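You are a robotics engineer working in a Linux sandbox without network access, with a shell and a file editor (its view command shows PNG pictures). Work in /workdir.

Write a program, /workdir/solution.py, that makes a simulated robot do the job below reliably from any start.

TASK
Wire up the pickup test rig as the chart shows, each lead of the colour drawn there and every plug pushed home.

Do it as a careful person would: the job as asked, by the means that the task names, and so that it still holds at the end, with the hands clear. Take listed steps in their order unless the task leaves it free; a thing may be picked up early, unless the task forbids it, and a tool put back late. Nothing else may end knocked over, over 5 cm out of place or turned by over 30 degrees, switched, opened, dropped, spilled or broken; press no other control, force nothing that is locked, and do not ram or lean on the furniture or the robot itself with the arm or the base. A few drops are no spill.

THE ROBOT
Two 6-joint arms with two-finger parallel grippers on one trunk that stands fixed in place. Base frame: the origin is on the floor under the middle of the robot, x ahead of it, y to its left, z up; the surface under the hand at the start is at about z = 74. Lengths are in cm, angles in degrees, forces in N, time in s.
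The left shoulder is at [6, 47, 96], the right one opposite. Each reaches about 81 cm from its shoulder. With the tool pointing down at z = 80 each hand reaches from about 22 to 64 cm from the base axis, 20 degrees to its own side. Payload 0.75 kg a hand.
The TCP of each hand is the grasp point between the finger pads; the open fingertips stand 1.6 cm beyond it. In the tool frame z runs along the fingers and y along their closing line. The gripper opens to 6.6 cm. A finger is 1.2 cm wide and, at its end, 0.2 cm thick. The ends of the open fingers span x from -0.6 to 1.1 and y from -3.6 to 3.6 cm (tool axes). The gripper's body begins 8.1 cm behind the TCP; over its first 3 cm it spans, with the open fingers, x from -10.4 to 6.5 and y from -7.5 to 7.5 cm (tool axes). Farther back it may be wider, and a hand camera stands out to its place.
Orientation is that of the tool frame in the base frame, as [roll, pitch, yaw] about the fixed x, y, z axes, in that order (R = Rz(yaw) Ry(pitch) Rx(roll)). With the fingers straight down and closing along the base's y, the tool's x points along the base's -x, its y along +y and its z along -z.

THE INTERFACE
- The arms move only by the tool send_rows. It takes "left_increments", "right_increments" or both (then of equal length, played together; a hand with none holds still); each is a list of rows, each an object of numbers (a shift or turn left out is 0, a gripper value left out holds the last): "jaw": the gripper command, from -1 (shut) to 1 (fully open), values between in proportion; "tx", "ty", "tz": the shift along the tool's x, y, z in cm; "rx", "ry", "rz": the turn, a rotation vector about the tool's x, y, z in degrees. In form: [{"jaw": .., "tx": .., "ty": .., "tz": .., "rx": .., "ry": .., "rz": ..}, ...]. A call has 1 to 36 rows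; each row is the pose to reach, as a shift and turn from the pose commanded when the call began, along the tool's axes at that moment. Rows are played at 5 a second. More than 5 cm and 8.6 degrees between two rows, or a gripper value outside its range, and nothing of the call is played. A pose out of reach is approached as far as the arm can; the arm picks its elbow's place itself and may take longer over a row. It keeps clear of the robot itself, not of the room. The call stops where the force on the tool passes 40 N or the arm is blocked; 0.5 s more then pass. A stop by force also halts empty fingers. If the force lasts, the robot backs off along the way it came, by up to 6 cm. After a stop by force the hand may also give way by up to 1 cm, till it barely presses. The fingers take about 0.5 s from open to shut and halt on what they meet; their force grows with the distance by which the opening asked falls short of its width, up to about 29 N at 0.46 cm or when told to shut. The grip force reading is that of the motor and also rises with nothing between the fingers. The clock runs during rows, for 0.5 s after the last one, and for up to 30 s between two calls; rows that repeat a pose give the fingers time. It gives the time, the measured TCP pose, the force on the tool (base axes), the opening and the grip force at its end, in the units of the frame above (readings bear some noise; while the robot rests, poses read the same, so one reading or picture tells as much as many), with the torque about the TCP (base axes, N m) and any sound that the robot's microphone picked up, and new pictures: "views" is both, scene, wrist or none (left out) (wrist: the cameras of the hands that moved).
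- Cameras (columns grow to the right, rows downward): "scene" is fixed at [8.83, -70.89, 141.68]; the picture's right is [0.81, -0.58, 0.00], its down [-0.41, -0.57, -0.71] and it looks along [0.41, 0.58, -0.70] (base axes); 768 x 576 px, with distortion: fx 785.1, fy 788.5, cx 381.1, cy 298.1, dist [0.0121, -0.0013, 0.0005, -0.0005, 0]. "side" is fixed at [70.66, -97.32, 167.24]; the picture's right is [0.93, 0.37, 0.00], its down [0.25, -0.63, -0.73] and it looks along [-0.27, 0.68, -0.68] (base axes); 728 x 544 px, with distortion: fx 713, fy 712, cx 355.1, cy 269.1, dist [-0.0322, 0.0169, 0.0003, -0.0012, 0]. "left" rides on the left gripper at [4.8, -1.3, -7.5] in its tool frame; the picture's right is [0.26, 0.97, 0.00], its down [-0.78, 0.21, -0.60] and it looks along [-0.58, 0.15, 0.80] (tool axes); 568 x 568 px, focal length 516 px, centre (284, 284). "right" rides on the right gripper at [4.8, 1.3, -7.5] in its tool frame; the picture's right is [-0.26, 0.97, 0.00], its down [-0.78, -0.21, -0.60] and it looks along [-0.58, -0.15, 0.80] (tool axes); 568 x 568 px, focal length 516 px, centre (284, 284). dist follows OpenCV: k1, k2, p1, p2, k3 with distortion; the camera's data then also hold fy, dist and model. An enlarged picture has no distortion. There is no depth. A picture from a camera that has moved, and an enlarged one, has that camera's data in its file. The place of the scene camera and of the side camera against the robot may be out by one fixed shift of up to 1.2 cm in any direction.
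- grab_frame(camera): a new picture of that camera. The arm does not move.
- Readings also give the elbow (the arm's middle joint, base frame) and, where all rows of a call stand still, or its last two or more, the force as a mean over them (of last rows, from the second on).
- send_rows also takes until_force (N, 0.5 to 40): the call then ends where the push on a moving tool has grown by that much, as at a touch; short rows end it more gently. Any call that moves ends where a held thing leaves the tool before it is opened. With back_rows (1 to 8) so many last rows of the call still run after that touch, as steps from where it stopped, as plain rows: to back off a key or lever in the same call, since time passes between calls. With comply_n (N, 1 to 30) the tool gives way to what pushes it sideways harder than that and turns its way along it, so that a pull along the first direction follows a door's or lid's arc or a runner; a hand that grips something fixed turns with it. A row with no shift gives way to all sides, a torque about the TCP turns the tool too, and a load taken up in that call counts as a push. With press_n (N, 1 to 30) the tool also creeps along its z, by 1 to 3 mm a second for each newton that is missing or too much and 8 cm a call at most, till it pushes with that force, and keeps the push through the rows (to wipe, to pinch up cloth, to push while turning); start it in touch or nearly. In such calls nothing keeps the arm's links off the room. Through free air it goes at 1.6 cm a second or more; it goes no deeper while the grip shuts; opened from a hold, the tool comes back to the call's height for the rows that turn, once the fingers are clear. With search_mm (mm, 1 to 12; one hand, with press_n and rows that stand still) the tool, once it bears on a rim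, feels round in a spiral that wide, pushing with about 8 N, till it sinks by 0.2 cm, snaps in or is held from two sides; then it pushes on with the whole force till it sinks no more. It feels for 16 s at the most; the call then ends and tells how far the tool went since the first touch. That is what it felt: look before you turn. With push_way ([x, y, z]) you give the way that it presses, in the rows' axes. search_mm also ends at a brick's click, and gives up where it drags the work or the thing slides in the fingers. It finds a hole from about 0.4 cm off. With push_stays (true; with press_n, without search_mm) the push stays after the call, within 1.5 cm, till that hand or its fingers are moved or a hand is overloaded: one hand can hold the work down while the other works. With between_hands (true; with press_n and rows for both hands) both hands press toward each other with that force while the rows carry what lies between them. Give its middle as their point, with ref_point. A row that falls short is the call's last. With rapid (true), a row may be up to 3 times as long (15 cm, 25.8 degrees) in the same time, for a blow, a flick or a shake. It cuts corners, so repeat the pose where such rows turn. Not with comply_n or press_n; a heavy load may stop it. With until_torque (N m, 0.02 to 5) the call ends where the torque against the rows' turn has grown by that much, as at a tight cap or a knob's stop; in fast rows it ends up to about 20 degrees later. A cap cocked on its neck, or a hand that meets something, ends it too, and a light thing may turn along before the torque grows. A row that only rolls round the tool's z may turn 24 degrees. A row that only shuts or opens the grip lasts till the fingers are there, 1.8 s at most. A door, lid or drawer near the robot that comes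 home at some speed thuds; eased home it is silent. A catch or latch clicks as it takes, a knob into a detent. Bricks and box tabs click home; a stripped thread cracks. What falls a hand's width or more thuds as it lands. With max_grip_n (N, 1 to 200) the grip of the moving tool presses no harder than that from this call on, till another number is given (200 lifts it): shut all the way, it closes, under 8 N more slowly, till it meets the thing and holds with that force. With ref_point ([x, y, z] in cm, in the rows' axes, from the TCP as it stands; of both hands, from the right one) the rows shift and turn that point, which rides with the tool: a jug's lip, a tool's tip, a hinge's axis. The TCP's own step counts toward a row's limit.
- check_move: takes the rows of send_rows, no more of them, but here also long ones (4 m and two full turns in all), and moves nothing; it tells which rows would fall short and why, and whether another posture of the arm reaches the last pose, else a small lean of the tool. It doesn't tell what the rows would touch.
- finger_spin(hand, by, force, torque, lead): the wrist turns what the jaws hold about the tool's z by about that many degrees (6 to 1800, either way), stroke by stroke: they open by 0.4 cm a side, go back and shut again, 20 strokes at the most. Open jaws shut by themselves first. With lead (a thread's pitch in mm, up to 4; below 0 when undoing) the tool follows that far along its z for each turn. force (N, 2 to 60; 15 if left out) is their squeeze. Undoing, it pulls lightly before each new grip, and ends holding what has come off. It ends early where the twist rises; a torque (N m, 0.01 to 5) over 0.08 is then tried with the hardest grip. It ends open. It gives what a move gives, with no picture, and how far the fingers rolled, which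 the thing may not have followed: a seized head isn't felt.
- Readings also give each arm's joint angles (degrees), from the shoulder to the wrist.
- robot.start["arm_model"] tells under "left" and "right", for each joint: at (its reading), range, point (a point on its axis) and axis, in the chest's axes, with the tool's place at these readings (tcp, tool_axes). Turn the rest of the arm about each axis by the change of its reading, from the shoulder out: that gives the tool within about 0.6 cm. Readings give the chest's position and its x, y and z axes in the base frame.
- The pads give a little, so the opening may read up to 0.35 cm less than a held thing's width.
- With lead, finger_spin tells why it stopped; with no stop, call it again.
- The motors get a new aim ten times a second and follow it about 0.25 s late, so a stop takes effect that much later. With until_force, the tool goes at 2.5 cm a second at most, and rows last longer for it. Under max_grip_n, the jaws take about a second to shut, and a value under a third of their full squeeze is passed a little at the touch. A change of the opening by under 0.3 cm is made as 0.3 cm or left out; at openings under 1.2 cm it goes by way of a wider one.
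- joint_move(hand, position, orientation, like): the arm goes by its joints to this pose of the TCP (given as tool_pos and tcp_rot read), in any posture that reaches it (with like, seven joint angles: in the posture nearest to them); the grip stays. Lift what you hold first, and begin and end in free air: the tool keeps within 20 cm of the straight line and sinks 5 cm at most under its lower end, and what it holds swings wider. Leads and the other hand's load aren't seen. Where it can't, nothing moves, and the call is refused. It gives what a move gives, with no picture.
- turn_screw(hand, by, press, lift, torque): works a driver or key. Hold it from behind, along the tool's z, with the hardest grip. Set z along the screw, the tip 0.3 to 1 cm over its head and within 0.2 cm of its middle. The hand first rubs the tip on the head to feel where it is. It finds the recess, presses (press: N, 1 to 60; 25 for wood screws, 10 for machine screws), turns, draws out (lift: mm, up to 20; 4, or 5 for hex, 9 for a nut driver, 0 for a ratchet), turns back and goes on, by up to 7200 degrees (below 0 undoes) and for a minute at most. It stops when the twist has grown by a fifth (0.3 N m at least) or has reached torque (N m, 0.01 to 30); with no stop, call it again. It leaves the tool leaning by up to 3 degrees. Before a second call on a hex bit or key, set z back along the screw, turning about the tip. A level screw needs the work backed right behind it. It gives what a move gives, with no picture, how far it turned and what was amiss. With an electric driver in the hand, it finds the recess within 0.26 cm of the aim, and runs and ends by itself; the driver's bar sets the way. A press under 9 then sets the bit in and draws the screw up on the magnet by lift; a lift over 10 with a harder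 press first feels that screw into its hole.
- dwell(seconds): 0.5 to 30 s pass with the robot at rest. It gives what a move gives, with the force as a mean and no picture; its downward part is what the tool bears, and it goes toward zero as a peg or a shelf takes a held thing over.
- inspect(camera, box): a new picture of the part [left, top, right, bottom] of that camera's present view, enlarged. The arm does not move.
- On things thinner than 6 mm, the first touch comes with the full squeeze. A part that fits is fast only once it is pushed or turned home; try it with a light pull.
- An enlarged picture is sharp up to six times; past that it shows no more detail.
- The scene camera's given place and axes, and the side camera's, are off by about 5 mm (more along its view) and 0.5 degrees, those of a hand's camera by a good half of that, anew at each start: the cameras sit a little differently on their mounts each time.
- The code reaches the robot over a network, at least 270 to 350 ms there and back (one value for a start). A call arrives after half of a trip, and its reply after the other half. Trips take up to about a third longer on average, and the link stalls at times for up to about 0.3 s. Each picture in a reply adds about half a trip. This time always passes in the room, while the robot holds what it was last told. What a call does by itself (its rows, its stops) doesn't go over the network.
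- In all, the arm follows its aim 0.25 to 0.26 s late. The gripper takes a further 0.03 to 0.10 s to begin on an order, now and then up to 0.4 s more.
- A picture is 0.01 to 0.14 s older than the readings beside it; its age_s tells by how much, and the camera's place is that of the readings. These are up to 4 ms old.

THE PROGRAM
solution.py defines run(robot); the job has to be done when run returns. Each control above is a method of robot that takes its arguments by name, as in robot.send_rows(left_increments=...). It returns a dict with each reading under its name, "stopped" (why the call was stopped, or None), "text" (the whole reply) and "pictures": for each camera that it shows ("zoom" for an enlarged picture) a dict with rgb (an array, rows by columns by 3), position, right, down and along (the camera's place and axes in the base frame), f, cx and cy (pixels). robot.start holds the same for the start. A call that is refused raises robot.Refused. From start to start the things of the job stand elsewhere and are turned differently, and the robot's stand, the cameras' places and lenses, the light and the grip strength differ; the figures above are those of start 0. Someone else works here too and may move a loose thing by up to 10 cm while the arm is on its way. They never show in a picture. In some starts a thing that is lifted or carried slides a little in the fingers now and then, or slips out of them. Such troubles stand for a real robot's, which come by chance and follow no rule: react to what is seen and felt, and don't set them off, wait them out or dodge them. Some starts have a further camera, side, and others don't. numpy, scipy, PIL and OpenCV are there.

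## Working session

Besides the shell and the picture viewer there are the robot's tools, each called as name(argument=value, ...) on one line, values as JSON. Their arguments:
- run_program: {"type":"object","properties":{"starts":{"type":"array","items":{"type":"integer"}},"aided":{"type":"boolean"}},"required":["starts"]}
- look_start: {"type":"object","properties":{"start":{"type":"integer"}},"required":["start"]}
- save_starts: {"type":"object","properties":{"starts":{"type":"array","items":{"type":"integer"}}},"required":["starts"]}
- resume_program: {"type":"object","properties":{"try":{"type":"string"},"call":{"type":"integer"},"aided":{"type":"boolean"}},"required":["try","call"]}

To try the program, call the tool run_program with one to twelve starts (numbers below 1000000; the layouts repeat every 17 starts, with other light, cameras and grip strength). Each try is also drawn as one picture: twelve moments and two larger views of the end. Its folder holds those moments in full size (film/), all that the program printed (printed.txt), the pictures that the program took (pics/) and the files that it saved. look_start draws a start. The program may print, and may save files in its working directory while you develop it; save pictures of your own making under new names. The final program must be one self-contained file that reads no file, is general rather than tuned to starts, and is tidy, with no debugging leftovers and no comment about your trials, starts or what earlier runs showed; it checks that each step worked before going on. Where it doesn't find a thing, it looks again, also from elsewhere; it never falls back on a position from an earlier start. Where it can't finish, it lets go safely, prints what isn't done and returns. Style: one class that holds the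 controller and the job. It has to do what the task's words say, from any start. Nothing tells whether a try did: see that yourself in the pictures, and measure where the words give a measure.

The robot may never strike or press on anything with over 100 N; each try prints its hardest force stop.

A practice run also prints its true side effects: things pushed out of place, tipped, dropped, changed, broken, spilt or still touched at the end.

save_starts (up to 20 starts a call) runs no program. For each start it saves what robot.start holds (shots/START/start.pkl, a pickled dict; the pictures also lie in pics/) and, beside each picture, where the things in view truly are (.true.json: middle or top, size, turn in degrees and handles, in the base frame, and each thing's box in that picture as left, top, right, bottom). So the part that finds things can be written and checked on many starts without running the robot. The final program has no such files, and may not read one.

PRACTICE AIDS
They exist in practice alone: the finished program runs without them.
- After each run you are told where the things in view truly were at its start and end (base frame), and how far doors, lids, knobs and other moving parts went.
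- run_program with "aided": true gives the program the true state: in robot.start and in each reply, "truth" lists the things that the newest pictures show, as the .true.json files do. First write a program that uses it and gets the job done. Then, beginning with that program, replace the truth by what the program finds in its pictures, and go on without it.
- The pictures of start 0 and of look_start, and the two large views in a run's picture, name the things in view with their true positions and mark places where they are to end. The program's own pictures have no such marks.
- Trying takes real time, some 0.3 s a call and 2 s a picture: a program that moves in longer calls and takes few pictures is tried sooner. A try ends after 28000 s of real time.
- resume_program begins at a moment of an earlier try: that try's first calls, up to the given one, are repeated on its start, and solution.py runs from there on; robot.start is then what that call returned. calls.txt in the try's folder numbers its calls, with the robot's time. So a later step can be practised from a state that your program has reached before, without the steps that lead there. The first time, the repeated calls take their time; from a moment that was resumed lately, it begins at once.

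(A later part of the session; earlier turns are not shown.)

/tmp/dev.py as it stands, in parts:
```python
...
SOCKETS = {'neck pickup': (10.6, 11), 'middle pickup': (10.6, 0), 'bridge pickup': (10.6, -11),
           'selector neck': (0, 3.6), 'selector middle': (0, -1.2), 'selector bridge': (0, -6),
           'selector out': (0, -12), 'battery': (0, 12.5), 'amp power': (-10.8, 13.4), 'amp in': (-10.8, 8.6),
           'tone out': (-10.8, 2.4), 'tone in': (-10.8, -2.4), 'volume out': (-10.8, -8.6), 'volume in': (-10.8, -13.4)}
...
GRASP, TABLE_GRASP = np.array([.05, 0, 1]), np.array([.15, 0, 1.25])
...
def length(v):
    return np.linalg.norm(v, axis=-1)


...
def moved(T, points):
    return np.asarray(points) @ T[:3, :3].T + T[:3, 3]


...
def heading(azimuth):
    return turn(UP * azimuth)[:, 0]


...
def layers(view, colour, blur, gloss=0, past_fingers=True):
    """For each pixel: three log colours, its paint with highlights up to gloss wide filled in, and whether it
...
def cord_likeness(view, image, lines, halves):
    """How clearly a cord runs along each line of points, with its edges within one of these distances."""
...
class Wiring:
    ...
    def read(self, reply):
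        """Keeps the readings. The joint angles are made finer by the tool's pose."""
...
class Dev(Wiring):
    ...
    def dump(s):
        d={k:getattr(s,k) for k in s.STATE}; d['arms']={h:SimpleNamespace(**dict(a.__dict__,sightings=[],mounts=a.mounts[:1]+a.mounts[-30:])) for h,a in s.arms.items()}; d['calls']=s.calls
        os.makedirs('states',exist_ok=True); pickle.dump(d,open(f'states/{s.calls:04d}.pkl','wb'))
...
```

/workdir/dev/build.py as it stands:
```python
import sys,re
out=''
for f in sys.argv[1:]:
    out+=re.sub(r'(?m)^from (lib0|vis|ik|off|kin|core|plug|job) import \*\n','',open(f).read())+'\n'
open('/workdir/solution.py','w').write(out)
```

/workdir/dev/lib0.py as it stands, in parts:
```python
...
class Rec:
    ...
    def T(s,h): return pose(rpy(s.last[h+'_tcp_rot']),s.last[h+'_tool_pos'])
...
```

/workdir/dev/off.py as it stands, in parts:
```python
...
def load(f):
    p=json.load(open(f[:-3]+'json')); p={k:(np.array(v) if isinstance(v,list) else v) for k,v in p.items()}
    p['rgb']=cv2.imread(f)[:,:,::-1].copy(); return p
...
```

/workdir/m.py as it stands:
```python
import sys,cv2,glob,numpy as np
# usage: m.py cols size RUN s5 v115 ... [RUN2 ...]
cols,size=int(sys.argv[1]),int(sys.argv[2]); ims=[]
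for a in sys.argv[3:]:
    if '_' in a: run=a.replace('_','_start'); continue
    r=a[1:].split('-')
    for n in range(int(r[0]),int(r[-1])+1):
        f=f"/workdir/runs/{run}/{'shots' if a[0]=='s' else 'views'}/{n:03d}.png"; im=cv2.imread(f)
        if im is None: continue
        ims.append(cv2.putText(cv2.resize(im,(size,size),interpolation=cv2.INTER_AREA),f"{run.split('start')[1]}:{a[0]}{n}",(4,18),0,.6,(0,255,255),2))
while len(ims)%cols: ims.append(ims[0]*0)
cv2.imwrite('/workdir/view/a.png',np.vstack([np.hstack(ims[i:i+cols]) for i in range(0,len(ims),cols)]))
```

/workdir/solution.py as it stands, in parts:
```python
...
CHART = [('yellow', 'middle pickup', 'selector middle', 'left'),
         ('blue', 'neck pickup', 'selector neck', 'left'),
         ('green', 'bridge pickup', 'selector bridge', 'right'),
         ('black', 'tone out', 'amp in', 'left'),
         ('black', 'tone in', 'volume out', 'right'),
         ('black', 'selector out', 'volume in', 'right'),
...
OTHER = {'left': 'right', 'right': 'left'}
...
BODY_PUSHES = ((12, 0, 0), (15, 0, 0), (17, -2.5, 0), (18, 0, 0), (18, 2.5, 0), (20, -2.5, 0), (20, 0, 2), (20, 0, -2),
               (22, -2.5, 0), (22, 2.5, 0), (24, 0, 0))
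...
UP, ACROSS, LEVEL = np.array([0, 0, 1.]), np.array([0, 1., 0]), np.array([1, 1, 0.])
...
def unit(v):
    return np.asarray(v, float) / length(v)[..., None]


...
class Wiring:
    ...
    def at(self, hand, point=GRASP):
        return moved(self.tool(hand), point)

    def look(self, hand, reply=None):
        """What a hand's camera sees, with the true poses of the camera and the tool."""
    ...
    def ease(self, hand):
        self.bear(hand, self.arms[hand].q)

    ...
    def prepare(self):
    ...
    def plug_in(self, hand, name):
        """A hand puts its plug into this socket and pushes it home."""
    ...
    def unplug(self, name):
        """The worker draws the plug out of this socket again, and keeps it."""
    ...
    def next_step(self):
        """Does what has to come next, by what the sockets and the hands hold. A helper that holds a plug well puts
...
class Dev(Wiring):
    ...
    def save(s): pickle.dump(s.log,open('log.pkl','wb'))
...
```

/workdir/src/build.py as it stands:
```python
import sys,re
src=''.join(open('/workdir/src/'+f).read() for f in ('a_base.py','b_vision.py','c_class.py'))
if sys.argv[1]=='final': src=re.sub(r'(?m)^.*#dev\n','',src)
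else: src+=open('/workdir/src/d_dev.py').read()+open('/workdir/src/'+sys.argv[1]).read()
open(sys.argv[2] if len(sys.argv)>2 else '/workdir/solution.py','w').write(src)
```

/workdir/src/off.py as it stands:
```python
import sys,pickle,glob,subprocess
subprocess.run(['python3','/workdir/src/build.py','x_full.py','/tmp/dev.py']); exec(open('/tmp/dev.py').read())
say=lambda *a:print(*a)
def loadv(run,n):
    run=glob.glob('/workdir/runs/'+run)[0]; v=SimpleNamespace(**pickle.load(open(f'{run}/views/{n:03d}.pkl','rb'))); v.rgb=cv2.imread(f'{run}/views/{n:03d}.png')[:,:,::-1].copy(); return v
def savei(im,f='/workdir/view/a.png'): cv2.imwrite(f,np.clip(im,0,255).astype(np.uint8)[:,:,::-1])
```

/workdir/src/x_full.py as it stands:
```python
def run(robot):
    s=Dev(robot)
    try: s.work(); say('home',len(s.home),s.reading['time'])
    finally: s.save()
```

```bash
cd /workdir; cat > /tmp/pw.py <<'E'
exec(open('/workdir/src/off.py').read())
import collections
rows=[]
for run in sorted(glob.glob('/workdir/runs/041_*')):
    txt=open(run+'/say.txt').read()
    # colour timeline
    steps=[(int(m.group(2)),m.group(1)) for m in re.finditer(r' step (\w+) .* call (\d+)',txt)]
    sl={int(m.group(1)) for m in re.finditer(r'sleeve \S+ \S+ (\d+)',txt)}
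    for f in sorted(glob.glob(run+'/views/*.pkl')):
        d=pickle.load(open(f,'rb'))
        if d['width']<.8 and d['n'] not in sl:
            col=[c for k,c in steps if k<=d['call']][-1]
            v=loadv(run.split('/')[-1],d['n'])
            lines = moved(v.tool, [[(x, y + slope * (x - .6), z + .35 * x) for x in np.linspace(1.4, 2.8, 10)] for y, z, slope in product(np.arange(-.3, .31, .1), (-.5, .3, 1.1), np.arange(-.6, .61, .05))])
            L=layers(v,col,1.5,0,False)
            rows.append((run[-2:],d['n'],col,d['width'],cord_likeness(v,L,lines,(.36,)).max(),cord_likeness(v,L,lines,(.36,.55,.85)).max()))
pickle.dump(rows,open('/tmp/pw.pkl','wb'))
print(len(rows)); print(np.histogram([r[3] for r in rows],bins=np.arange(-.05,.85,.05)))
for r in rows:
    if r[3]<.1 or r[4]<.55: print(r[:3],np.round(r[3:],2))
E
python3 /tmp/pw.py | head -70
```

```text
278
(array([  0,  29,   6,  49, 125,  65,   3,   0,   0,   0,   0,   0,   0,   0,   0,   0,   1]), array([-0.05,  0.  ,  0.05,  0.1 ,  0.15,  0.2 ,  0.25,  0.3 ,  0.35,  0.4 ,  0.45,  0.5 ,  0.55,  0.6 ,  0.65,  0.7 ,  0.75,  0.8 ]))
('34', 124, 'black') [0.   0.93 0.93]
('34', 125, 'black') [0.   0.91 0.92]
('34', 131, 'black') [0.   0.86 0.91]
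('35', 48, 'blue') [0.   0.88 0.89]
('35', 49, 'blue') [0.   0.88 0.89]
('35', 55, 'blue') [0.   0.74 0.84]
('35', 58, 'blue') [0.   0.15 0.25]
('35', 59, 'blue') [0.   0.86 0.89]
('35', 60, 'blue') [0.   0.87 0.89]
('35', 63, 'blue') [0.   0.06 0.08]
('35', 64, 'blue') [0.   0.86 0.89]
('35', 65, 'blue') [0.   0.87 0.89]
('35', 68, 'blue') [0.   0.18 0.3 ]
('35', 69, 'blue') [0.   0.87 0.89]
('38', 24, 'yellow') [0.08 0.89 0.89]
('38', 75, 'green') [0.04 0.88 0.89]
('38', 76, 'green') [0.04 0.86 0.87]
('38', 82, 'green') [0.04 0.87 0.88]
('38', 123, 'black') [0.08 0.92 0.92]
('38', 124, 'black') [0.08 0.89 0.9 ]
('38', 130, 'black') [0.08 0.79 0.84]
('38', 197, 'red') [0.   0.27 0.29]
('41', 152, 'black') [0.   0.24 0.36]
('42', 119, 'black') [0.   0.91 0.93]
('42', 120, 'black') [0.   0.83 0.84]
('42', 121, 'black') [0.   0.92 0.93]
('42', 128, 'black') [0.   0.92 0.93]
('42', 129, 'black') [0.   0.91 0.92]
('42', 138, 'black') [0.   0.88 0.9 ]
('42', 139, 'black') [0.   0.88 0.92]
('42', 148, 'black') [0.   0.82 0.85]
('42', 151, 'black') [0.   0.88 0.88]
('42', 152, 'black') [0.   0.91 0.92]
('45', 125, 'black') [0.09 0.92 0.93]
('45', 126, 'black') [0.09 0.9  0.91]
```

```bash
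cd /workdir; grep -h -B14 -A12 'sleeve' runs/041_start38/say.txt | cut -c1-170 | sed -n 1,60p; grep -c sleeve runs/04[01]_*/say.txt | grep -v ':0'
```

```text
   press 6.0 tilt 47.99 [0.04 -0.01 -0.24] F [-6.56 -2.69 16.1 ] 1.07
   shift 5 186
   press 12.0 tilt 47.99 [0. 0. -0.27] F [-7.38 -3.58 22.1 ] 1.07
   press 15.0 tilt 47.99 [0.05 -0. -0.3 ] F [-5.06 -5.18 24.8 ] 1.07
   press 17.0 tilt 50.49 [-0.04 0.03 -0.36] F [-4.66 -3.95 24.1 ] 1.07
   press 18.0 tilt 47.99 [-0.19 0.03 -0.54] F [-5.98 -5.41 28.2 ] 1.07
   press 18.0 tilt 45.49 [-0.24 0.03 -0.61] F [-9.93 -5.59 26.4 ] 1.07
   press 20.0 tilt 50.49 [-0.16 0.04 -0.7 ] F [-7.75 -5.99 30.6 ] 1.07
   press 20.06 tilt 47.99 [-0.21 0.03 -0.84] F [-6.33 -5.19 27.2 ] 1.07
   press 19.93 tilt 47.99 [-0.21 0.02 -0.92] F [-5.74 -3.07 27.1 ] 1.07
   press 22.0 tilt 50.49 [-0.19 0.06 -1.14] F [-8.92 -5.08 33.3 ] 1.07
   press 22.0 tilt 45.49 [-0.22 0.06 -1.1 ] F [-11.38 -6.17 37.1 ] 1.07
   TEXT ['stopped in row 9 (left hand): the force on the tool passed its limit at 40 N (the readings are from after the ']
  corner 0.09
  sleeve 3.55 0.21 187
  sleeve 3.0 0.0 188
  sleeve 2.45 0.0 189
  sleeve 3.55 0.0 190
  sleeve 3.0 0.0 191
  sleeve 2.45 0.0 192
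FAIL the plug does not snap into amp power call 608 [0.0, 2.94]
  shot 7
 step red ['battery', 'amp power'] ['amp power'] None None call 617 t 1578.7
  approach amp power -79.66 50.35
FAIL the left hand does not have the plug call 621 [0.0, 2.94]
  shot 8
 step red ['battery'] [] None None call 626 t 1602.0
  approach battery -75.43 50.63
   press -3.0 tilt 50.0 [0.08 -0. -0.02] F [7.97 6.02 -12.3 ] 1.07
   press -6.0 tilt 50.0 [0.08 0.01 0.08] F [5.71 2.02 -11.8 ] 1.07
   press -9.0 tilt 50.0 [0.07 0.05 0.24] F [4.76 2.33 -13.6 ] 1.07
   TEXT ['heard: pop']
--
  approach amp power -79.66 50.35
  carried [-0.05 -0.06 -0.13] [[-3.5, 2.1, 2.3]]
  in hand 219 [-0.59 -0.04 0.48] was [0.23 0. 1.17] tilt 50.84 49.90 0.61
  ref 220 stroke err [0.23 0.08 0.06] hole [-0.04 -0.04 0.06] seen [0.14 -0.05 0. ]
  try [0. 0.] got [-0.05 0.02 -0.24]
   press 6.0 tilt 49.26 [0.02 0.01 -0.26] F [-7.16 -2.62 16.7 ] 1.07
   shift 3 221
   press 12.0 tilt 49.26 [-0.05 0.03 -0.3 ] F [-4.22 -1.68 19.8 ] 1.07
   press 15.0 tilt 49.26 [-0.07 0.02 -0.39] F [-5.32 -3.43 23.5 ] 1.07
   press 17.0 tilt 51.76 [-0.08 0.04 -0.46] F [-7.34 -3.51 28.1 ] 1.07
   press 18.0 tilt 49.26 [-0.26 0.06 -0.44] F [-12.52 -4.88 32.7 ] 1.07
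   press 18.0 tilt 46.76 [-0.27 0.08 -0.48] F [-14.47 -5.71 34.7 ] 1.07
   TEXT ['stopped in row 9 (left hand): the force on the tool passed its limit at 40 N (the readings are from after the ']
  corner 0.12
  sleeve 3.55 0.0 222
  sleeve 3.0 0.0 223
  sleeve 2.45 0.0 224
  sleeve 3.55 0.0 225
  sleeve 3.0 0.0 226
  sleeve 2.45 0.0 227
FAIL the plug does not snap into amp power call 759 [0.0, 2.94]
  shot 10
 step red ['battery', 'amp power'] ['amp power'] None None call 768 t 1937.4
  approach amp power -79.66 50.35
FAIL the left hand does not have the plug call 773 [0.0, 2.94]
  shot 11
CAPPED
runs/040_start19/say.txt:2
runs/040_start4/say.txt:2
runs/041_start38/say.txt:12
runs/041_start39/say.txt:1
runs/041_start43/say.txt:5
runs/041_start45/say.txt:1
```

```bash
cd /workdir; cat > /tmp/red.py <<'E'
import glob,re,pickle,sys
for run in sorted(glob.glob('/workdir/runs/04[01]_*')+glob.glob('/workdir/runs/036_*')):
    try: txt=open(run+'/say.txt').read()
    except: continue
    out=[]
    for m in re.finditer(r'approach (battery|amp power) (\S+).*?(?=approach|\Z)',txt,re.S):
        b=m.group(0)
        if 'corner' not in b: continue
        body=b[:b.index('corner')]
        pr=re.findall(r'press (\S+) tilt \S+ \[(\S+) (\S+) (\S+) ?\] F \[(\S+) (\S+) (\S+) ?\] (\S+)',body)
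        sn='snap' in body
        i=body.index('snap') if sn else len(body)
        before=re.findall(r'press (\S+) tilt \S+ \[(\S+) (\S+) (\S+) ?\] F \[(\S+) (\S+) (\S+) ?\] (\S+)',body[:i])
        n=len(before)
        last=pr[n] if sn and n<len(pr) else pr[-1]
        prev=before[-1] if before else last
        ih=re.findall(r'in hand \d+ \[(\S+) (\S+) (\S+) ?\].*tilt (\S+)',body)[-1]
        sl=re.findall(r'sleeve \S+ (\S+)',b)
        out.append(f"{m.group(1)[:3]} {'S' if sn else '-'} F{float(last[0]):.0f} prevz {prev[3]} prevF {prev[6]} w{last[7]} {'/'.join(sl)}{' snap' if not sn and 'heard: snap' in b else ''}")
    if out: print(run.split('/')[-1].replace('_start','_'),' | '.join(out))
E
python3 /tmp/red.py
```

```text
041_34 bat S F17 prevz -0.54 prevF 20.9 w1.08  | amp S F17 prevz -0.57 prevF 21.5 w1.08 
041_35 bat S F20 prevz -0.6 prevF 24.3 w1.08  | amp S F17 prevz -0.55 prevF 19.7 w1.08 
041_36 bat S F15 prevz -0.48 prevF 14.9 w1.07  | amp S F15 prevz -0.52 prevF 15. w0.99 
041_37 bat S F17 prevz -0.52 prevF 25.4 w1.1  | amp S F17 prevz -0.52 prevF 24.9 w1.18 
041_38 bat S F17 prevz -0.46 prevF 24. w1.07  | amp - F22 prevz -1.1 prevF 37.1 w1.07 0.21/0.0/0.0/0.0/0.0/0.0 | bat S F18 prevz -0.52 prevF 26.6 w1.07  | amp - F18 prevz -0.48 prevF 34.7 w1.07 0.0/0.0/0.0/0.0/0.0/0.0
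041_39 bat S F20 prevz -0.6 prevF 22.1 w1.09  | amp S F17 prevz -0.48 prevF 19.2 w1.22 
041_40 bat S F20 prevz -0.55 prevF 23.6 w1.09  | amp S F17 prevz -0.45 prevF 22. w1.18 
041_41 bat S F15 prevz -0.55 prevF 15. w1.1  | amp S F17 prevz -0.43 prevF 19.5 w1.22 
041_43 bat S F18 prevz -0.58 prevF 20. w1.08  | amp S F18 prevz -0.81 prevF 20. w1.08 0.43/0.5
041_44 bat S F17 prevz -0.55 prevF 20.1 w1.11  | amp S F17 prevz -0.4 prevF 19.4 w1.17 
041_45 bat S F15 prevz -0.48 prevF 13.8 w1.07  | amp S F15 prevz -0.52 prevF 17.1 w1.13 
```

```bash
cd /workdir; for s in 44 41 34; do grep -A9 'approach amp power' runs/041_start$s/say.txt | cut -c1-150 | tail -8; done; grep -A8 'approach amp power' runs/041_start38/say.txt | cut -c1-150 | head -8; python3 - <<'E'
import pickle
for n in (184,185,186,187,188,220,221,222):
    d=pickle.load(open(f'/workdir/runs/041_start38/views/{n:03d}.pkl','rb'))
    print(n,[ {k:v for k,v in t.items() if k in('name','centre','turn','size')} for t in d['truth'] if 'red' in t['name'] or 'power' in t['name']])
E
```

```text
  in hand 190 [0.47 0.01 1.22] was [0.27 0. 1.05] tilt 51.53 50.07 0.67
  ref 191 stroke err [0.06 0.03 -0.29] hole [0.48 -0.1 -0.29] seen [-0.05 -0.09 0. ]
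  try [0. 0.] got [0.1 -0.04 -0.24]
   press 6.0 tilt 50.02 [0.05 0.01 -0.28] F [-6.68 -2.99 11.8 ] 1.23
   shift 5 192
   press 12.0 tilt 50.02 [0.04 0.03 -0.39] F [-5.12 -3.45 18.6 ] 1.2
   press 15.0 tilt 50.02 [0.04 0.03 -0.4 ] F [-4.99 -4.08 19.4 ] 1.2
   TEXT ['heard: snap']
  in hand 210 [0.59 0.04 1.33] was [0.29 0. 1.07] tilt 50.12 49.78 0.67
  ref 211 stroke err [0.01 0.18 -0.21] hole [0.33 -0. -0.21] seen [-0.02 0.07 0. ]
  try [0. 0.] got [0.04 0.17 -0.02]
  try [0. 0.] got [0.11 0.1 -0.04]
  try [-0.04 0. ] got [-0.06 0.03 -0.24]
   press 6.0 tilt 48.71 [0.03 0. -0.32] F [-7.21 -4.15 13. ] 1.22
   shift 2 212
   press 12.0 tilt 48.71 [0.1 0.02 -0.41] F [-5.43 -4.17 18.4 ] 1.22
  in hand 188 [0.45 -0.01 1.3 ] was [0.21 -0. 1.1 ] tilt 48.09 49.81 0.67
  ref 189 stroke err [0.03 0.18 -0.21] hole [0.38 -0.05 -0.21] seen [-0.05 -0.02 0. ]
  try [0. 0.] got [-0.07 0.07 -0.27]
   press 6.0 tilt 46.41 [-0.02 -0.02 -0.4 ] F [-8.67 -3.72 11.9 ] 1.09
   shift 0 190
   press 12.0 tilt 46.41 [-0.01 -0.01 -0.55] F [-5.64 -2.47 15.5 ] 1.09
   press 15.0 tilt 46.41 [0. -0. -0.57] F [-9.29 -3.82 21.5 ] 1.08
   TEXT ['heard: snap']
  approach amp power -79.66 50.35
  carried [-0.01 -0.04 -0.06] [[-3.4, 0.7, 1.1]]
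  in hand 184 [0.07 -0.01 0.88] was [0.25 -0. 1.03] tilt 49.43 50.02 0.64
  ref 185 stroke err [0.16 0.21 -0.04] hole [0.3 -0.08 -0.04] seen [0.24 -0.08 0. ]
  try [0. 0.] got [-0.06 0.02 -0.23]
   press 6.0 tilt 47.99 [0.04 -0.01 -0.24] F [-6.56 -2.69 16.1 ] 1.07
   shift 5 186
   press 12.0 tilt 47.99 [0. 0. -0.27] F [-7.38 -3.58 22.1 ] 1.07
184 [{'name': 'red lead', 'centre': [34.7, 17.4, 88.7]}, {'name': 'red plug', 'centre': [41.1, 16.0, 79.6], 'size': [1.2, 1.2, 4.6]}, {'name': 'red plug', 'centre': [30.4, 16.8, 82.3], 'size': [1.2, 1.2, 4.6]}]
185 [{'name': 'red lead', 'centre': [35.1, 16.8, 88.0]}, {'name': 'red plug', 'centre': [41.1, 16.0, 79.6], 'size': [1.2, 1.2, 4.6]}, {'name': 'red plug', 'centre': [31.5, 16.9, 80.4], 'size': [1.2, 1.2, 4.6]}]
186 [{'name': 'red lead', 'centre': [34.5, 15.9, 87.9]}, {'name': 'red plug', 'centre': [41.1, 16.0, 79.6], 'size': [1.2, 1.2, 4.6]}, {'name': 'red plug', 'centre': [30.5, 16.4, 80.2], 'size': [1.2, 1.2, 4.6]}]
187 [{'name': 'red lead', 'centre': [34.2, 17.9, 87.0]}, {'name': 'red plug', 'centre': [41.1, 16.0, 79.6], 'size': [1.2, 1.2, 4.6]}, {'name': 'red plug', 'centre': [30.3, 16.6, 80.1], 'size': [1.2, 1.2, 4.6]}]
188 [{'name': 'red lead', 'centre': [33.1, 11.9, 84.1]}, {'name': 'red plug', 'centre': [41.1, 16.0, 79.6], 'size': [1.2, 1.2, 4.6]}, {'name': 'red plug', 'centre': [29.9, 15.2, 79.1], 'size': [1.2, 1.2, 4.6]}]
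220 [{'name': 'red lead', 'centre': [34.0, 16.9, 86.3]}, {'name': 'red plug', 'centre': [41.1, 16.0, 79.5], 'size': [1.2, 1.2, 4.6]}, {'name': 'red plug', 'centre': [31.5, 16.4, 80.4], 'size': [1.2, 1.2, 4.6]}]
221 [{'name': 'red lead', 'centre': [33.5, 16.1, 86.3]}, {'name': 'red plug', 'centre': [41.1, 16.0, 79.5], 'size': [1.2, 1.2, 4.6]}, {'name': 'red plug', 'centre': [30.5, 16.2, 80.1], 'size': [1.2, 1.2, 4.6]}]
222 [{'name': 'red lead', 'centre': [32.6, 12.0, 82.1]}, {'name': 'red plug', 'centre': [41.1, 16.0, 79.5], 'size': [1.2, 1.2, 4.6]}, {'name': 'red plug', 'centre': [29.9, 15.2, 78.8], 'size': [1.2, 1.2, 4.6]}]
```

```bash
cd /workdir; python3 m.py 4 390 041_38 v184-187 v219-222
```

```text
(no output)
```

View /workdir/view/a.png

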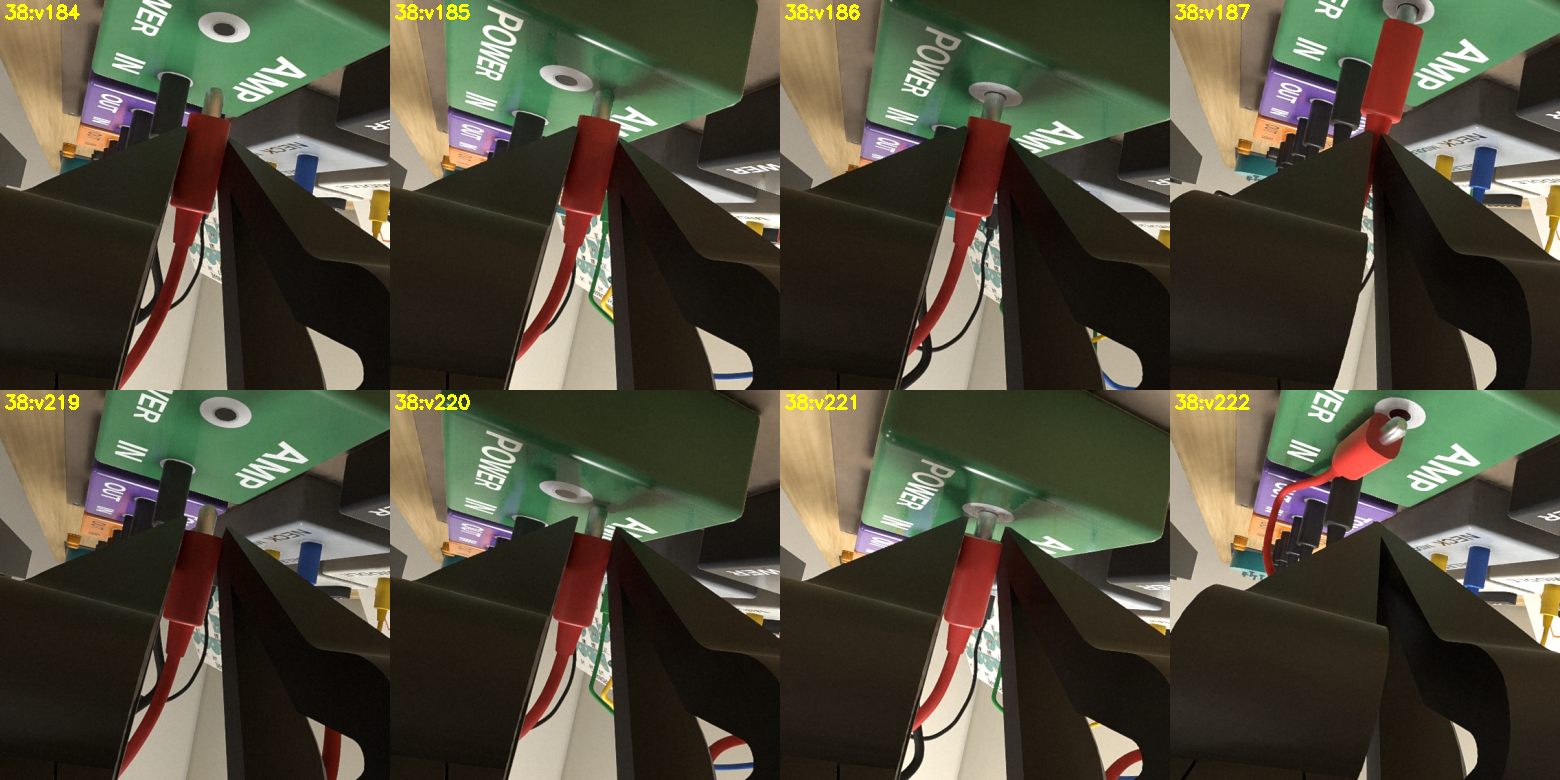

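```bash
cd /workdir; cat > /tmp/t.py <<'E'
import pickle,glob,re,numpy as np
np.set_printoptions(precision=2,suppress=True)
d=pickle.load(open('/workdir/runs/041_start38/views/186.pkl','rb'))
print([(t['name'],t['centre'] if 'centre' in t else t) for t in d['truth'] if 'plug' not in t['name'] and 'lead' not in t['name']][:14])
for run in sorted(glob.glob('/workdir/runs/041_*')):
    txt=open(run+'/say.txt').read(); log=pickle.load(open(run+'/log.pkl','rb'))
    fin=[l[2]['truth'] for l in log if l[2].get('truth')]
    out=[]
    for m in re.finditer(r'approach (battery|amp power) (\S+).*?(?=approach|\Z)',txt,re.S):
        b=m.group(0); sh=re.findall(r'shift \d+ (\d+)',b)
        if not sh: continue
        d=pickle.load(open(f'{run}/views/{int(sh[-1]):03d}.pkl','rb'))
        ps=np.array([t['centre'] for t in d['truth'] if t['name']=='red plug']); c=d['tool'][:3,3]
        p=ps[np.linalg.norm(ps-c,axis=1).argmin()]
        homes=np.array([t['centre'] for T in fin[-12:] for t in T if t['name']=='red plug' and t['centre'][2]<79.7] or [[0,0,0]])
        h=homes[np.linalg.norm(homes-p,axis=1).argmin()]
        out.append(f'{m.group(1)[:3]} az{float(m.group(2)):.0f} {p-h}')
    print(run[-2:],' | '.join(out))
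E
python3 /tmp/t.py
```

```text
[]
34 bat az-79 [ 0.1 -0.1  0.4] | amp az-88 [0.1 0.  0.6]
35 bat az-75 [ 0.1 -0.2  0.5] | amp az-80 [ 0.1 -0.2  0.6]
36 bat az-68 [ 0.1 -0.1  0.7] | amp az-80 [0.  0.  0.7]
37 bat az-72 [ 0.1 -0.1  0.4] | amp az-69 [ 0.1 -0.1  0.5]
38 bat az-75 [ 0.1 -0.2  0.6] | amp az-80 [0.6 1.2 1.4] | bat az-75 [ 0.1 -0.3  0.7] | amp az-80 [0.6 1.  1.3]
39 bat az-74 [ 0.1 -0.2  0.5] | amp az-76 [ 0.1 -0.2  0.6]
40 bat az-68 [ 0.3 -0.2  0.6] | amp az-70 [ 0.  -0.1  0.5]
41 bat az-69 [ 0.2 -0.1  0.5] | amp az-70 [ 0.2 -0.2  0.5]
42 
43 bat az-74 [ 0.1 -0.2  0.5] | amp az-76 [ 0.1 -0.3  0.6]
44 bat az-72 [ 0.1 -0.1  0.5] | amp az-70 [ 0.1 -0.3  0.6]
45 bat az-68 [ 0.1 -0.1  0.5] | amp az-76 [ 0.1 -0.1  0.5]
```

```bash
cd /workdir; cat > /tmp/t.py <<'E'
exec(open('/workdir/src/off.py').read())
R=[]
for run in sorted(glob.glob('/workdir/runs/041_*')):
    txt=open(run+'/say.txt').read(); log=pickle.load(open(run+'/log.pkl','rb'))
    fin=[l[2]['truth'] for l in log if l[2].get('truth')]
    rig=np.array(re.findall(r'^rig \[(\S+) (\S+?) ?\] \[',txt,re.M)[-1],float)
    homes=np.array([t['centre'] for T in fin[-9:] for t in T if 'plug' in t['name'] and 79.2<t['centre'][2]<79.7])
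    S=np.array([rig+p for p in SOCKETS.values()])
    d=length(homes[:,None,:2]-S); ok=d.min(1)<1.5; A=S[d.argmin(1)[ok]]; Bm=homes[ok,:2]
    if len(A)<3: continue
    U,_,V=np.linalg.svd((Bm-Bm.mean(0)).T@(A-A.mean(0))); Rr=U@V; T=(S-A.mean(0))@Rr.T+Bm.mean(0); true=dict(zip(SOCKETS,T))
    for m in re.finditer(r'approach ([a-z ]+) (-?\d\S*).*?(?=approach|\Z)',txt,re.S):
        b=m.group(0); sh=re.findall(r'shift \d+ (\d+)',b); rf=re.findall(r'ref (\d+)',b)
        if not sh: continue
        az=float(m.group(2)); name=m.group(1)
        def tp(n):
            d=pickle.load(open(f'{run}/views/{int(n):03d}.pkl','rb'))
            ps=np.array([t['centre'] for t in d['truth'] if 'plug' in t['name']]); c=moved(d['tool'],GRASP)
            p=ps[np.linalg.norm(ps-c,axis=1).argmin()]; return p,c
        p,c=tp(sh[-1]); e=np.r_[p[:2]-true[name],0]; p0,c0=tp(rf[-1])
        body=b[:b.index('snap')] if 'snap' in b else b
        pr=re.findall(r'press (\S+)',b); n=len(re.findall(r'press (\S+)',body)); F=float(pr[min(n,len(pr)-1)])
        ih=re.findall(r'in hand \d+ \[(\S+) (\S+) (\S+) ?\].*tilt (\S+)',b)[-1]
        hl=re.findall(r'ref .* hole \[(\S+) (\S+) (\S+) ?\] seen \[(\S+)',b)[-1]
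        R.append((run[-2:],name,e@heading(az),e@heading(az+90),p[2],p0[2],F,float(ih[3]),float(hl[0])-float(hl[3]),((p-c)-(p0-c0))@heading(az)))
red=[r for r in R if r[1] in('battery','amp power')]
for r in red: print(r[0],r[1][:3],np.array(r[2:]))
J=np.array([r[2:] for r in R if r not in red]); print(len(J),J.mean(0),J.std(0)); print(np.corrcoef(J.T)[0]); print(np.unique(J[:,4].round(),return_counts=True))
E
python3 /tmp/t.py
```

```text
34 bat [ 0.11  0.09 80.   80.4  17.   49.27  0.17 -0.07]
34 amp [ 0.08  0.11 80.1  80.4  17.   48.09  0.43 -0.06]
35 bat [ 0.22  0.05 80.1  80.5  20.   51.17  0.3  -0.06]
35 amp [ 0.21  0.06 80.1  80.4  17.   49.64  0.44 -0.09]
36 bat [ 0.13  0.06 80.2  80.5  15.   52.92  0.02 -0.01]
36 amp [ 0.    0.   80.2  80.5  15.   60.29  0.9  -0.05]
37 bat [ 0.12  0.05 80.   80.4  17.   49.27  0.09 -0.04]
37 amp [ 0.17  0.13 80.1  80.4  17.   49.29  0.31  0.  ]
38 bat [ 0.22  0.05 80.1  80.5  17.   51.81  0.3   0.04]
38 amp [ 0.53  0.11 80.2  80.4  22.   49.43  0.06  0.03]
38 bat [ 0.32  0.02 80.2  80.4  18.   49.36  0.17 -0.04]
38 amp [ 0.72  0.07 80.1  80.4  18.   50.84 -0.18  0.14]
39 bat [ 0.22  0.04 80.1  80.4  20.   49.51  0.19 -0.  ]
39 amp [ 0.22  0.05 80.1  80.4  17.   47.33  0.25 -0.06]
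40 bat [ 0.25  0.12 80.2  80.5  20.   47.18  0.27  0.04]
40 amp [ 0.21  0.04 80.1  80.5  17.   50.86  0.45 -0.06]
41 bat [ 0.13  0.07 80.1  80.4  15.   49.85  0.17 -0.03]
41 amp [ 0.25  0.14 80.1  80.5  17.   50.12  0.35  0.02]
43 bat [ 0.21  0.03 80.1  80.4  18.   49.31  0.15  0.01]
43 amp [ 0.42  0.09 80.2  80.5  18.   51.47  0.49 -0.07]
44 bat [ 0.11  0.06 80.1  80.4  17.   51.21  0.34 -0.05]
44 amp [ 0.43  0.05 80.2  80.4  17.   51.53  0.53  0.02]
45 bat [ 0.12  0.07 80.1  80.4  15.   48.89  0.15 -0.  ]
45 amp [ 0.2   0.06 80.1  80.4  15.   48.46  0.49  0.12]
142 [ 2.27 -0.76 79.75 80.26 15.82 50.38  0.17  0.29] [3.54 3.06 0.31 0.65 1.69 1.5  0.16 1.57]
[ 1.   -0.41 -0.91 -0.92  0.16 -0.06  0.21  0.5 ]
(array([10., 12., 15., 17., 18., 20., 21.]), array([ 1,  9, 68, 53,  7,  2,  2]))
```

```bash
cd /workdir; cat >> /tmp/t.py <<'E'
print('----')
ok=[r for r in R if r not in red and abs(r[2])<1.5 and abs(r[3])<1.5]
J=np.array([r[2:] for r in ok]); print(len(J),J.mean(0),J.std(0)); print(np.corrcoef(J.T)[0]); print(np.percentile(J[:,0],[0,5,25,50,75,95,100]), np.percentile(J[:,2],[0,5,25,50,75,95,100]))
for r in ok:
    if r[6]>17.5 or abs(r[2])>.3: print(r[0],r[1],np.array(r[2:]))
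E
python3 /tmp/t.py | sed -n '/----/,$p'; grep -B12 'approach amp power' runs/041_start38/say.txt | grep -E 'hanging|take' | cut -c1-200; python3 m.py 4 390 041_38 v178-181 v213-216
```

```text
----
97 [ 0.05  0.03 79.96 80.7  15.67 50.37  0.15 -0.  ] [0.07 0.06 0.06 0.01 1.8  1.55 0.14 0.05]
[ 1.    0.08  0.31 -0.11  0.38 -0.27 -0.3   0.18]
[-0.1  -0.03  0.    0.03  0.11  0.13  0.22] [79.8 79.9 79.9 80.  80.  80.  80.1]
34 selector bridge [ 0.13 -0.06 80.   80.7  18.   55.77  0.06 -0.08]
34 tone out [ 0.07  0.1  80.   80.7  20.   52.1   0.15 -0.1 ]
36 amp in [ 0.22  0.06 80.   80.7  18.   48.39 -0.19 -0.01]
38 tone out [ 0.19  0.11 80.   80.7  18.   51.48 -0.05 -0.01]
41 tone out [ 0.21  0.08 80.   80.7  20.   51.05  0.19 -0.03]
43 middle pickup [-0.01 -0.   80.   80.7  21.   49.99  0.11  0.08]
45 amp in [ 0.1   0.09 80.   80.7  21.   47.39  0.22 -0.08]
  hanging [178, 179] [([0.31, 0.23, -0.42], [0.04, -0.02, -1. ], 0.74)]
  take -30 1.24 180
  take 20 1.11 181
  hanging [210, 211] [([-3., 1.8, -0.05], [-0.3, 0.13, -0.94], 0.76)]
  hanging [213, 214] [([-0.5, 0.21, -0.09], [-0.06, -0.03, -1. ], 0.76)]
  take -30 1.2 215
  take 20 1.13 216
```

View /workdir/view/a.png

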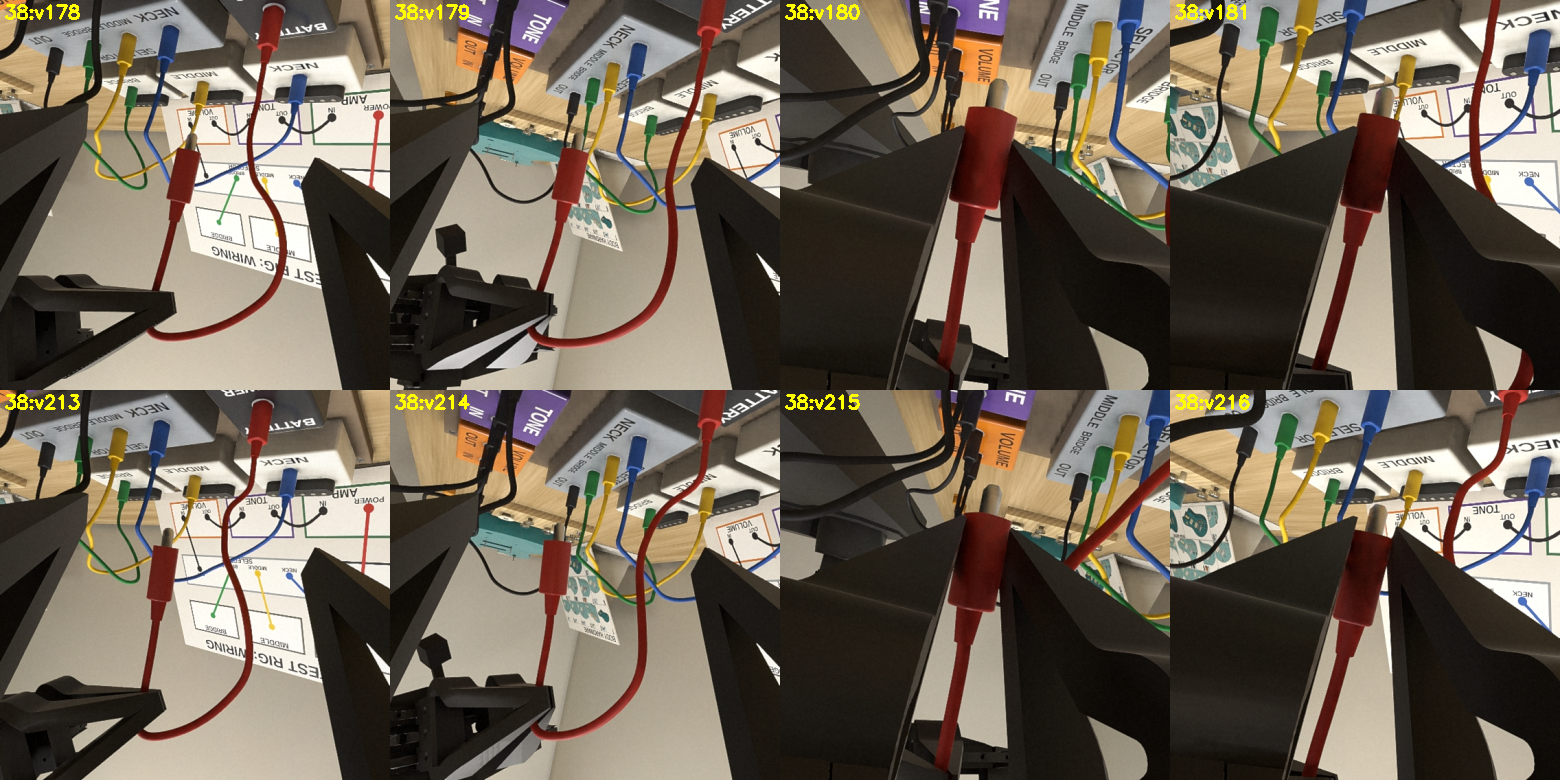

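```bash
cd /workdir/src; cat > x_push.py <<'E'
import random
class Exp(Dev):
    MOST=3; SHOTS=False
    def plug_truth(s,hand):
        s.look(hand); ps=np.array([t['centre'] for t in s.truth if 'plug' in t['name']] or [[0,0,0]]); p=ps[length(ps-s.at(hand)).argmin()]
        return p if length(p-s.at(hand))<2.5 else np.full(3,np.nan)
    def push(s,hand,hole,point,R,pushes,enough=np.inf):
        if pushes is not BODY_PUSHES: return Dev.push(s,hand,hole,point,R,pushes,enough)
        r=s.rock; seen=[s.plug_truth(hand)]; F=None
        for f in (9,11,12.5,14,15.5,17,18.5,20):
            Dev.push(s,hand,hole,point,R,[(f,r,0)],enough)
            if s.snapped: F=f; break
            if f in (11,15.5): seen.append(s.plug_truth(hand))
        if not s.snapped:
            for x in (0,-5,-10,5):
                Dev.push(s,hand,hole,point,R,[(18,x,0)],enough)
                if s.snapped: F=('late',x); break
        s.ease(hand); end=s.plug_truth(hand); fw=unit(R[:,2]*LEVEL)
        say('RESULT',s.lead.colour,'rock',r,'F',F,'w',s.arms[hand].width,'lean',np.array([(p-end)@fw for p in seen]),'side',np.array([(p-end)@np.cross(UP,fw) for p in seen]),'z',np.array([p[2]-end[2] for p in seen]))
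    def work(s):
        n=int(re.search(r'start(\d+)',os.getcwd()).group(1)); rng=random.Random(n)
        s.prepare()
        colour,first,second,side=CHART[6] if n%2==0 else CHART[3 if n%4==1 else 4]
        s.lead=SimpleNamespace(colour=colour,sockets=(first,second),side=side,worker=side,helper=OTHER[side],carried=False,tried=[])
        rocks=[0,-4,-8,-12,4,0,-4,-8]; rng.shuffle(rocks); s.rock=rocks.pop()
        try:
            while first not in s.home: s.next_step()
            for s.rock in rocks:
                s.unplug(first); s.plug_in(side,first)
        except RuntimeError as e: say('FAIL',e)
def run(robot):
    s=Exp(robot)
    try: s.work()
    finally: s.save()
E
python3 build.py x_push.py && python3 -m py_compile ../solution.py
```

```text
(no output)
```

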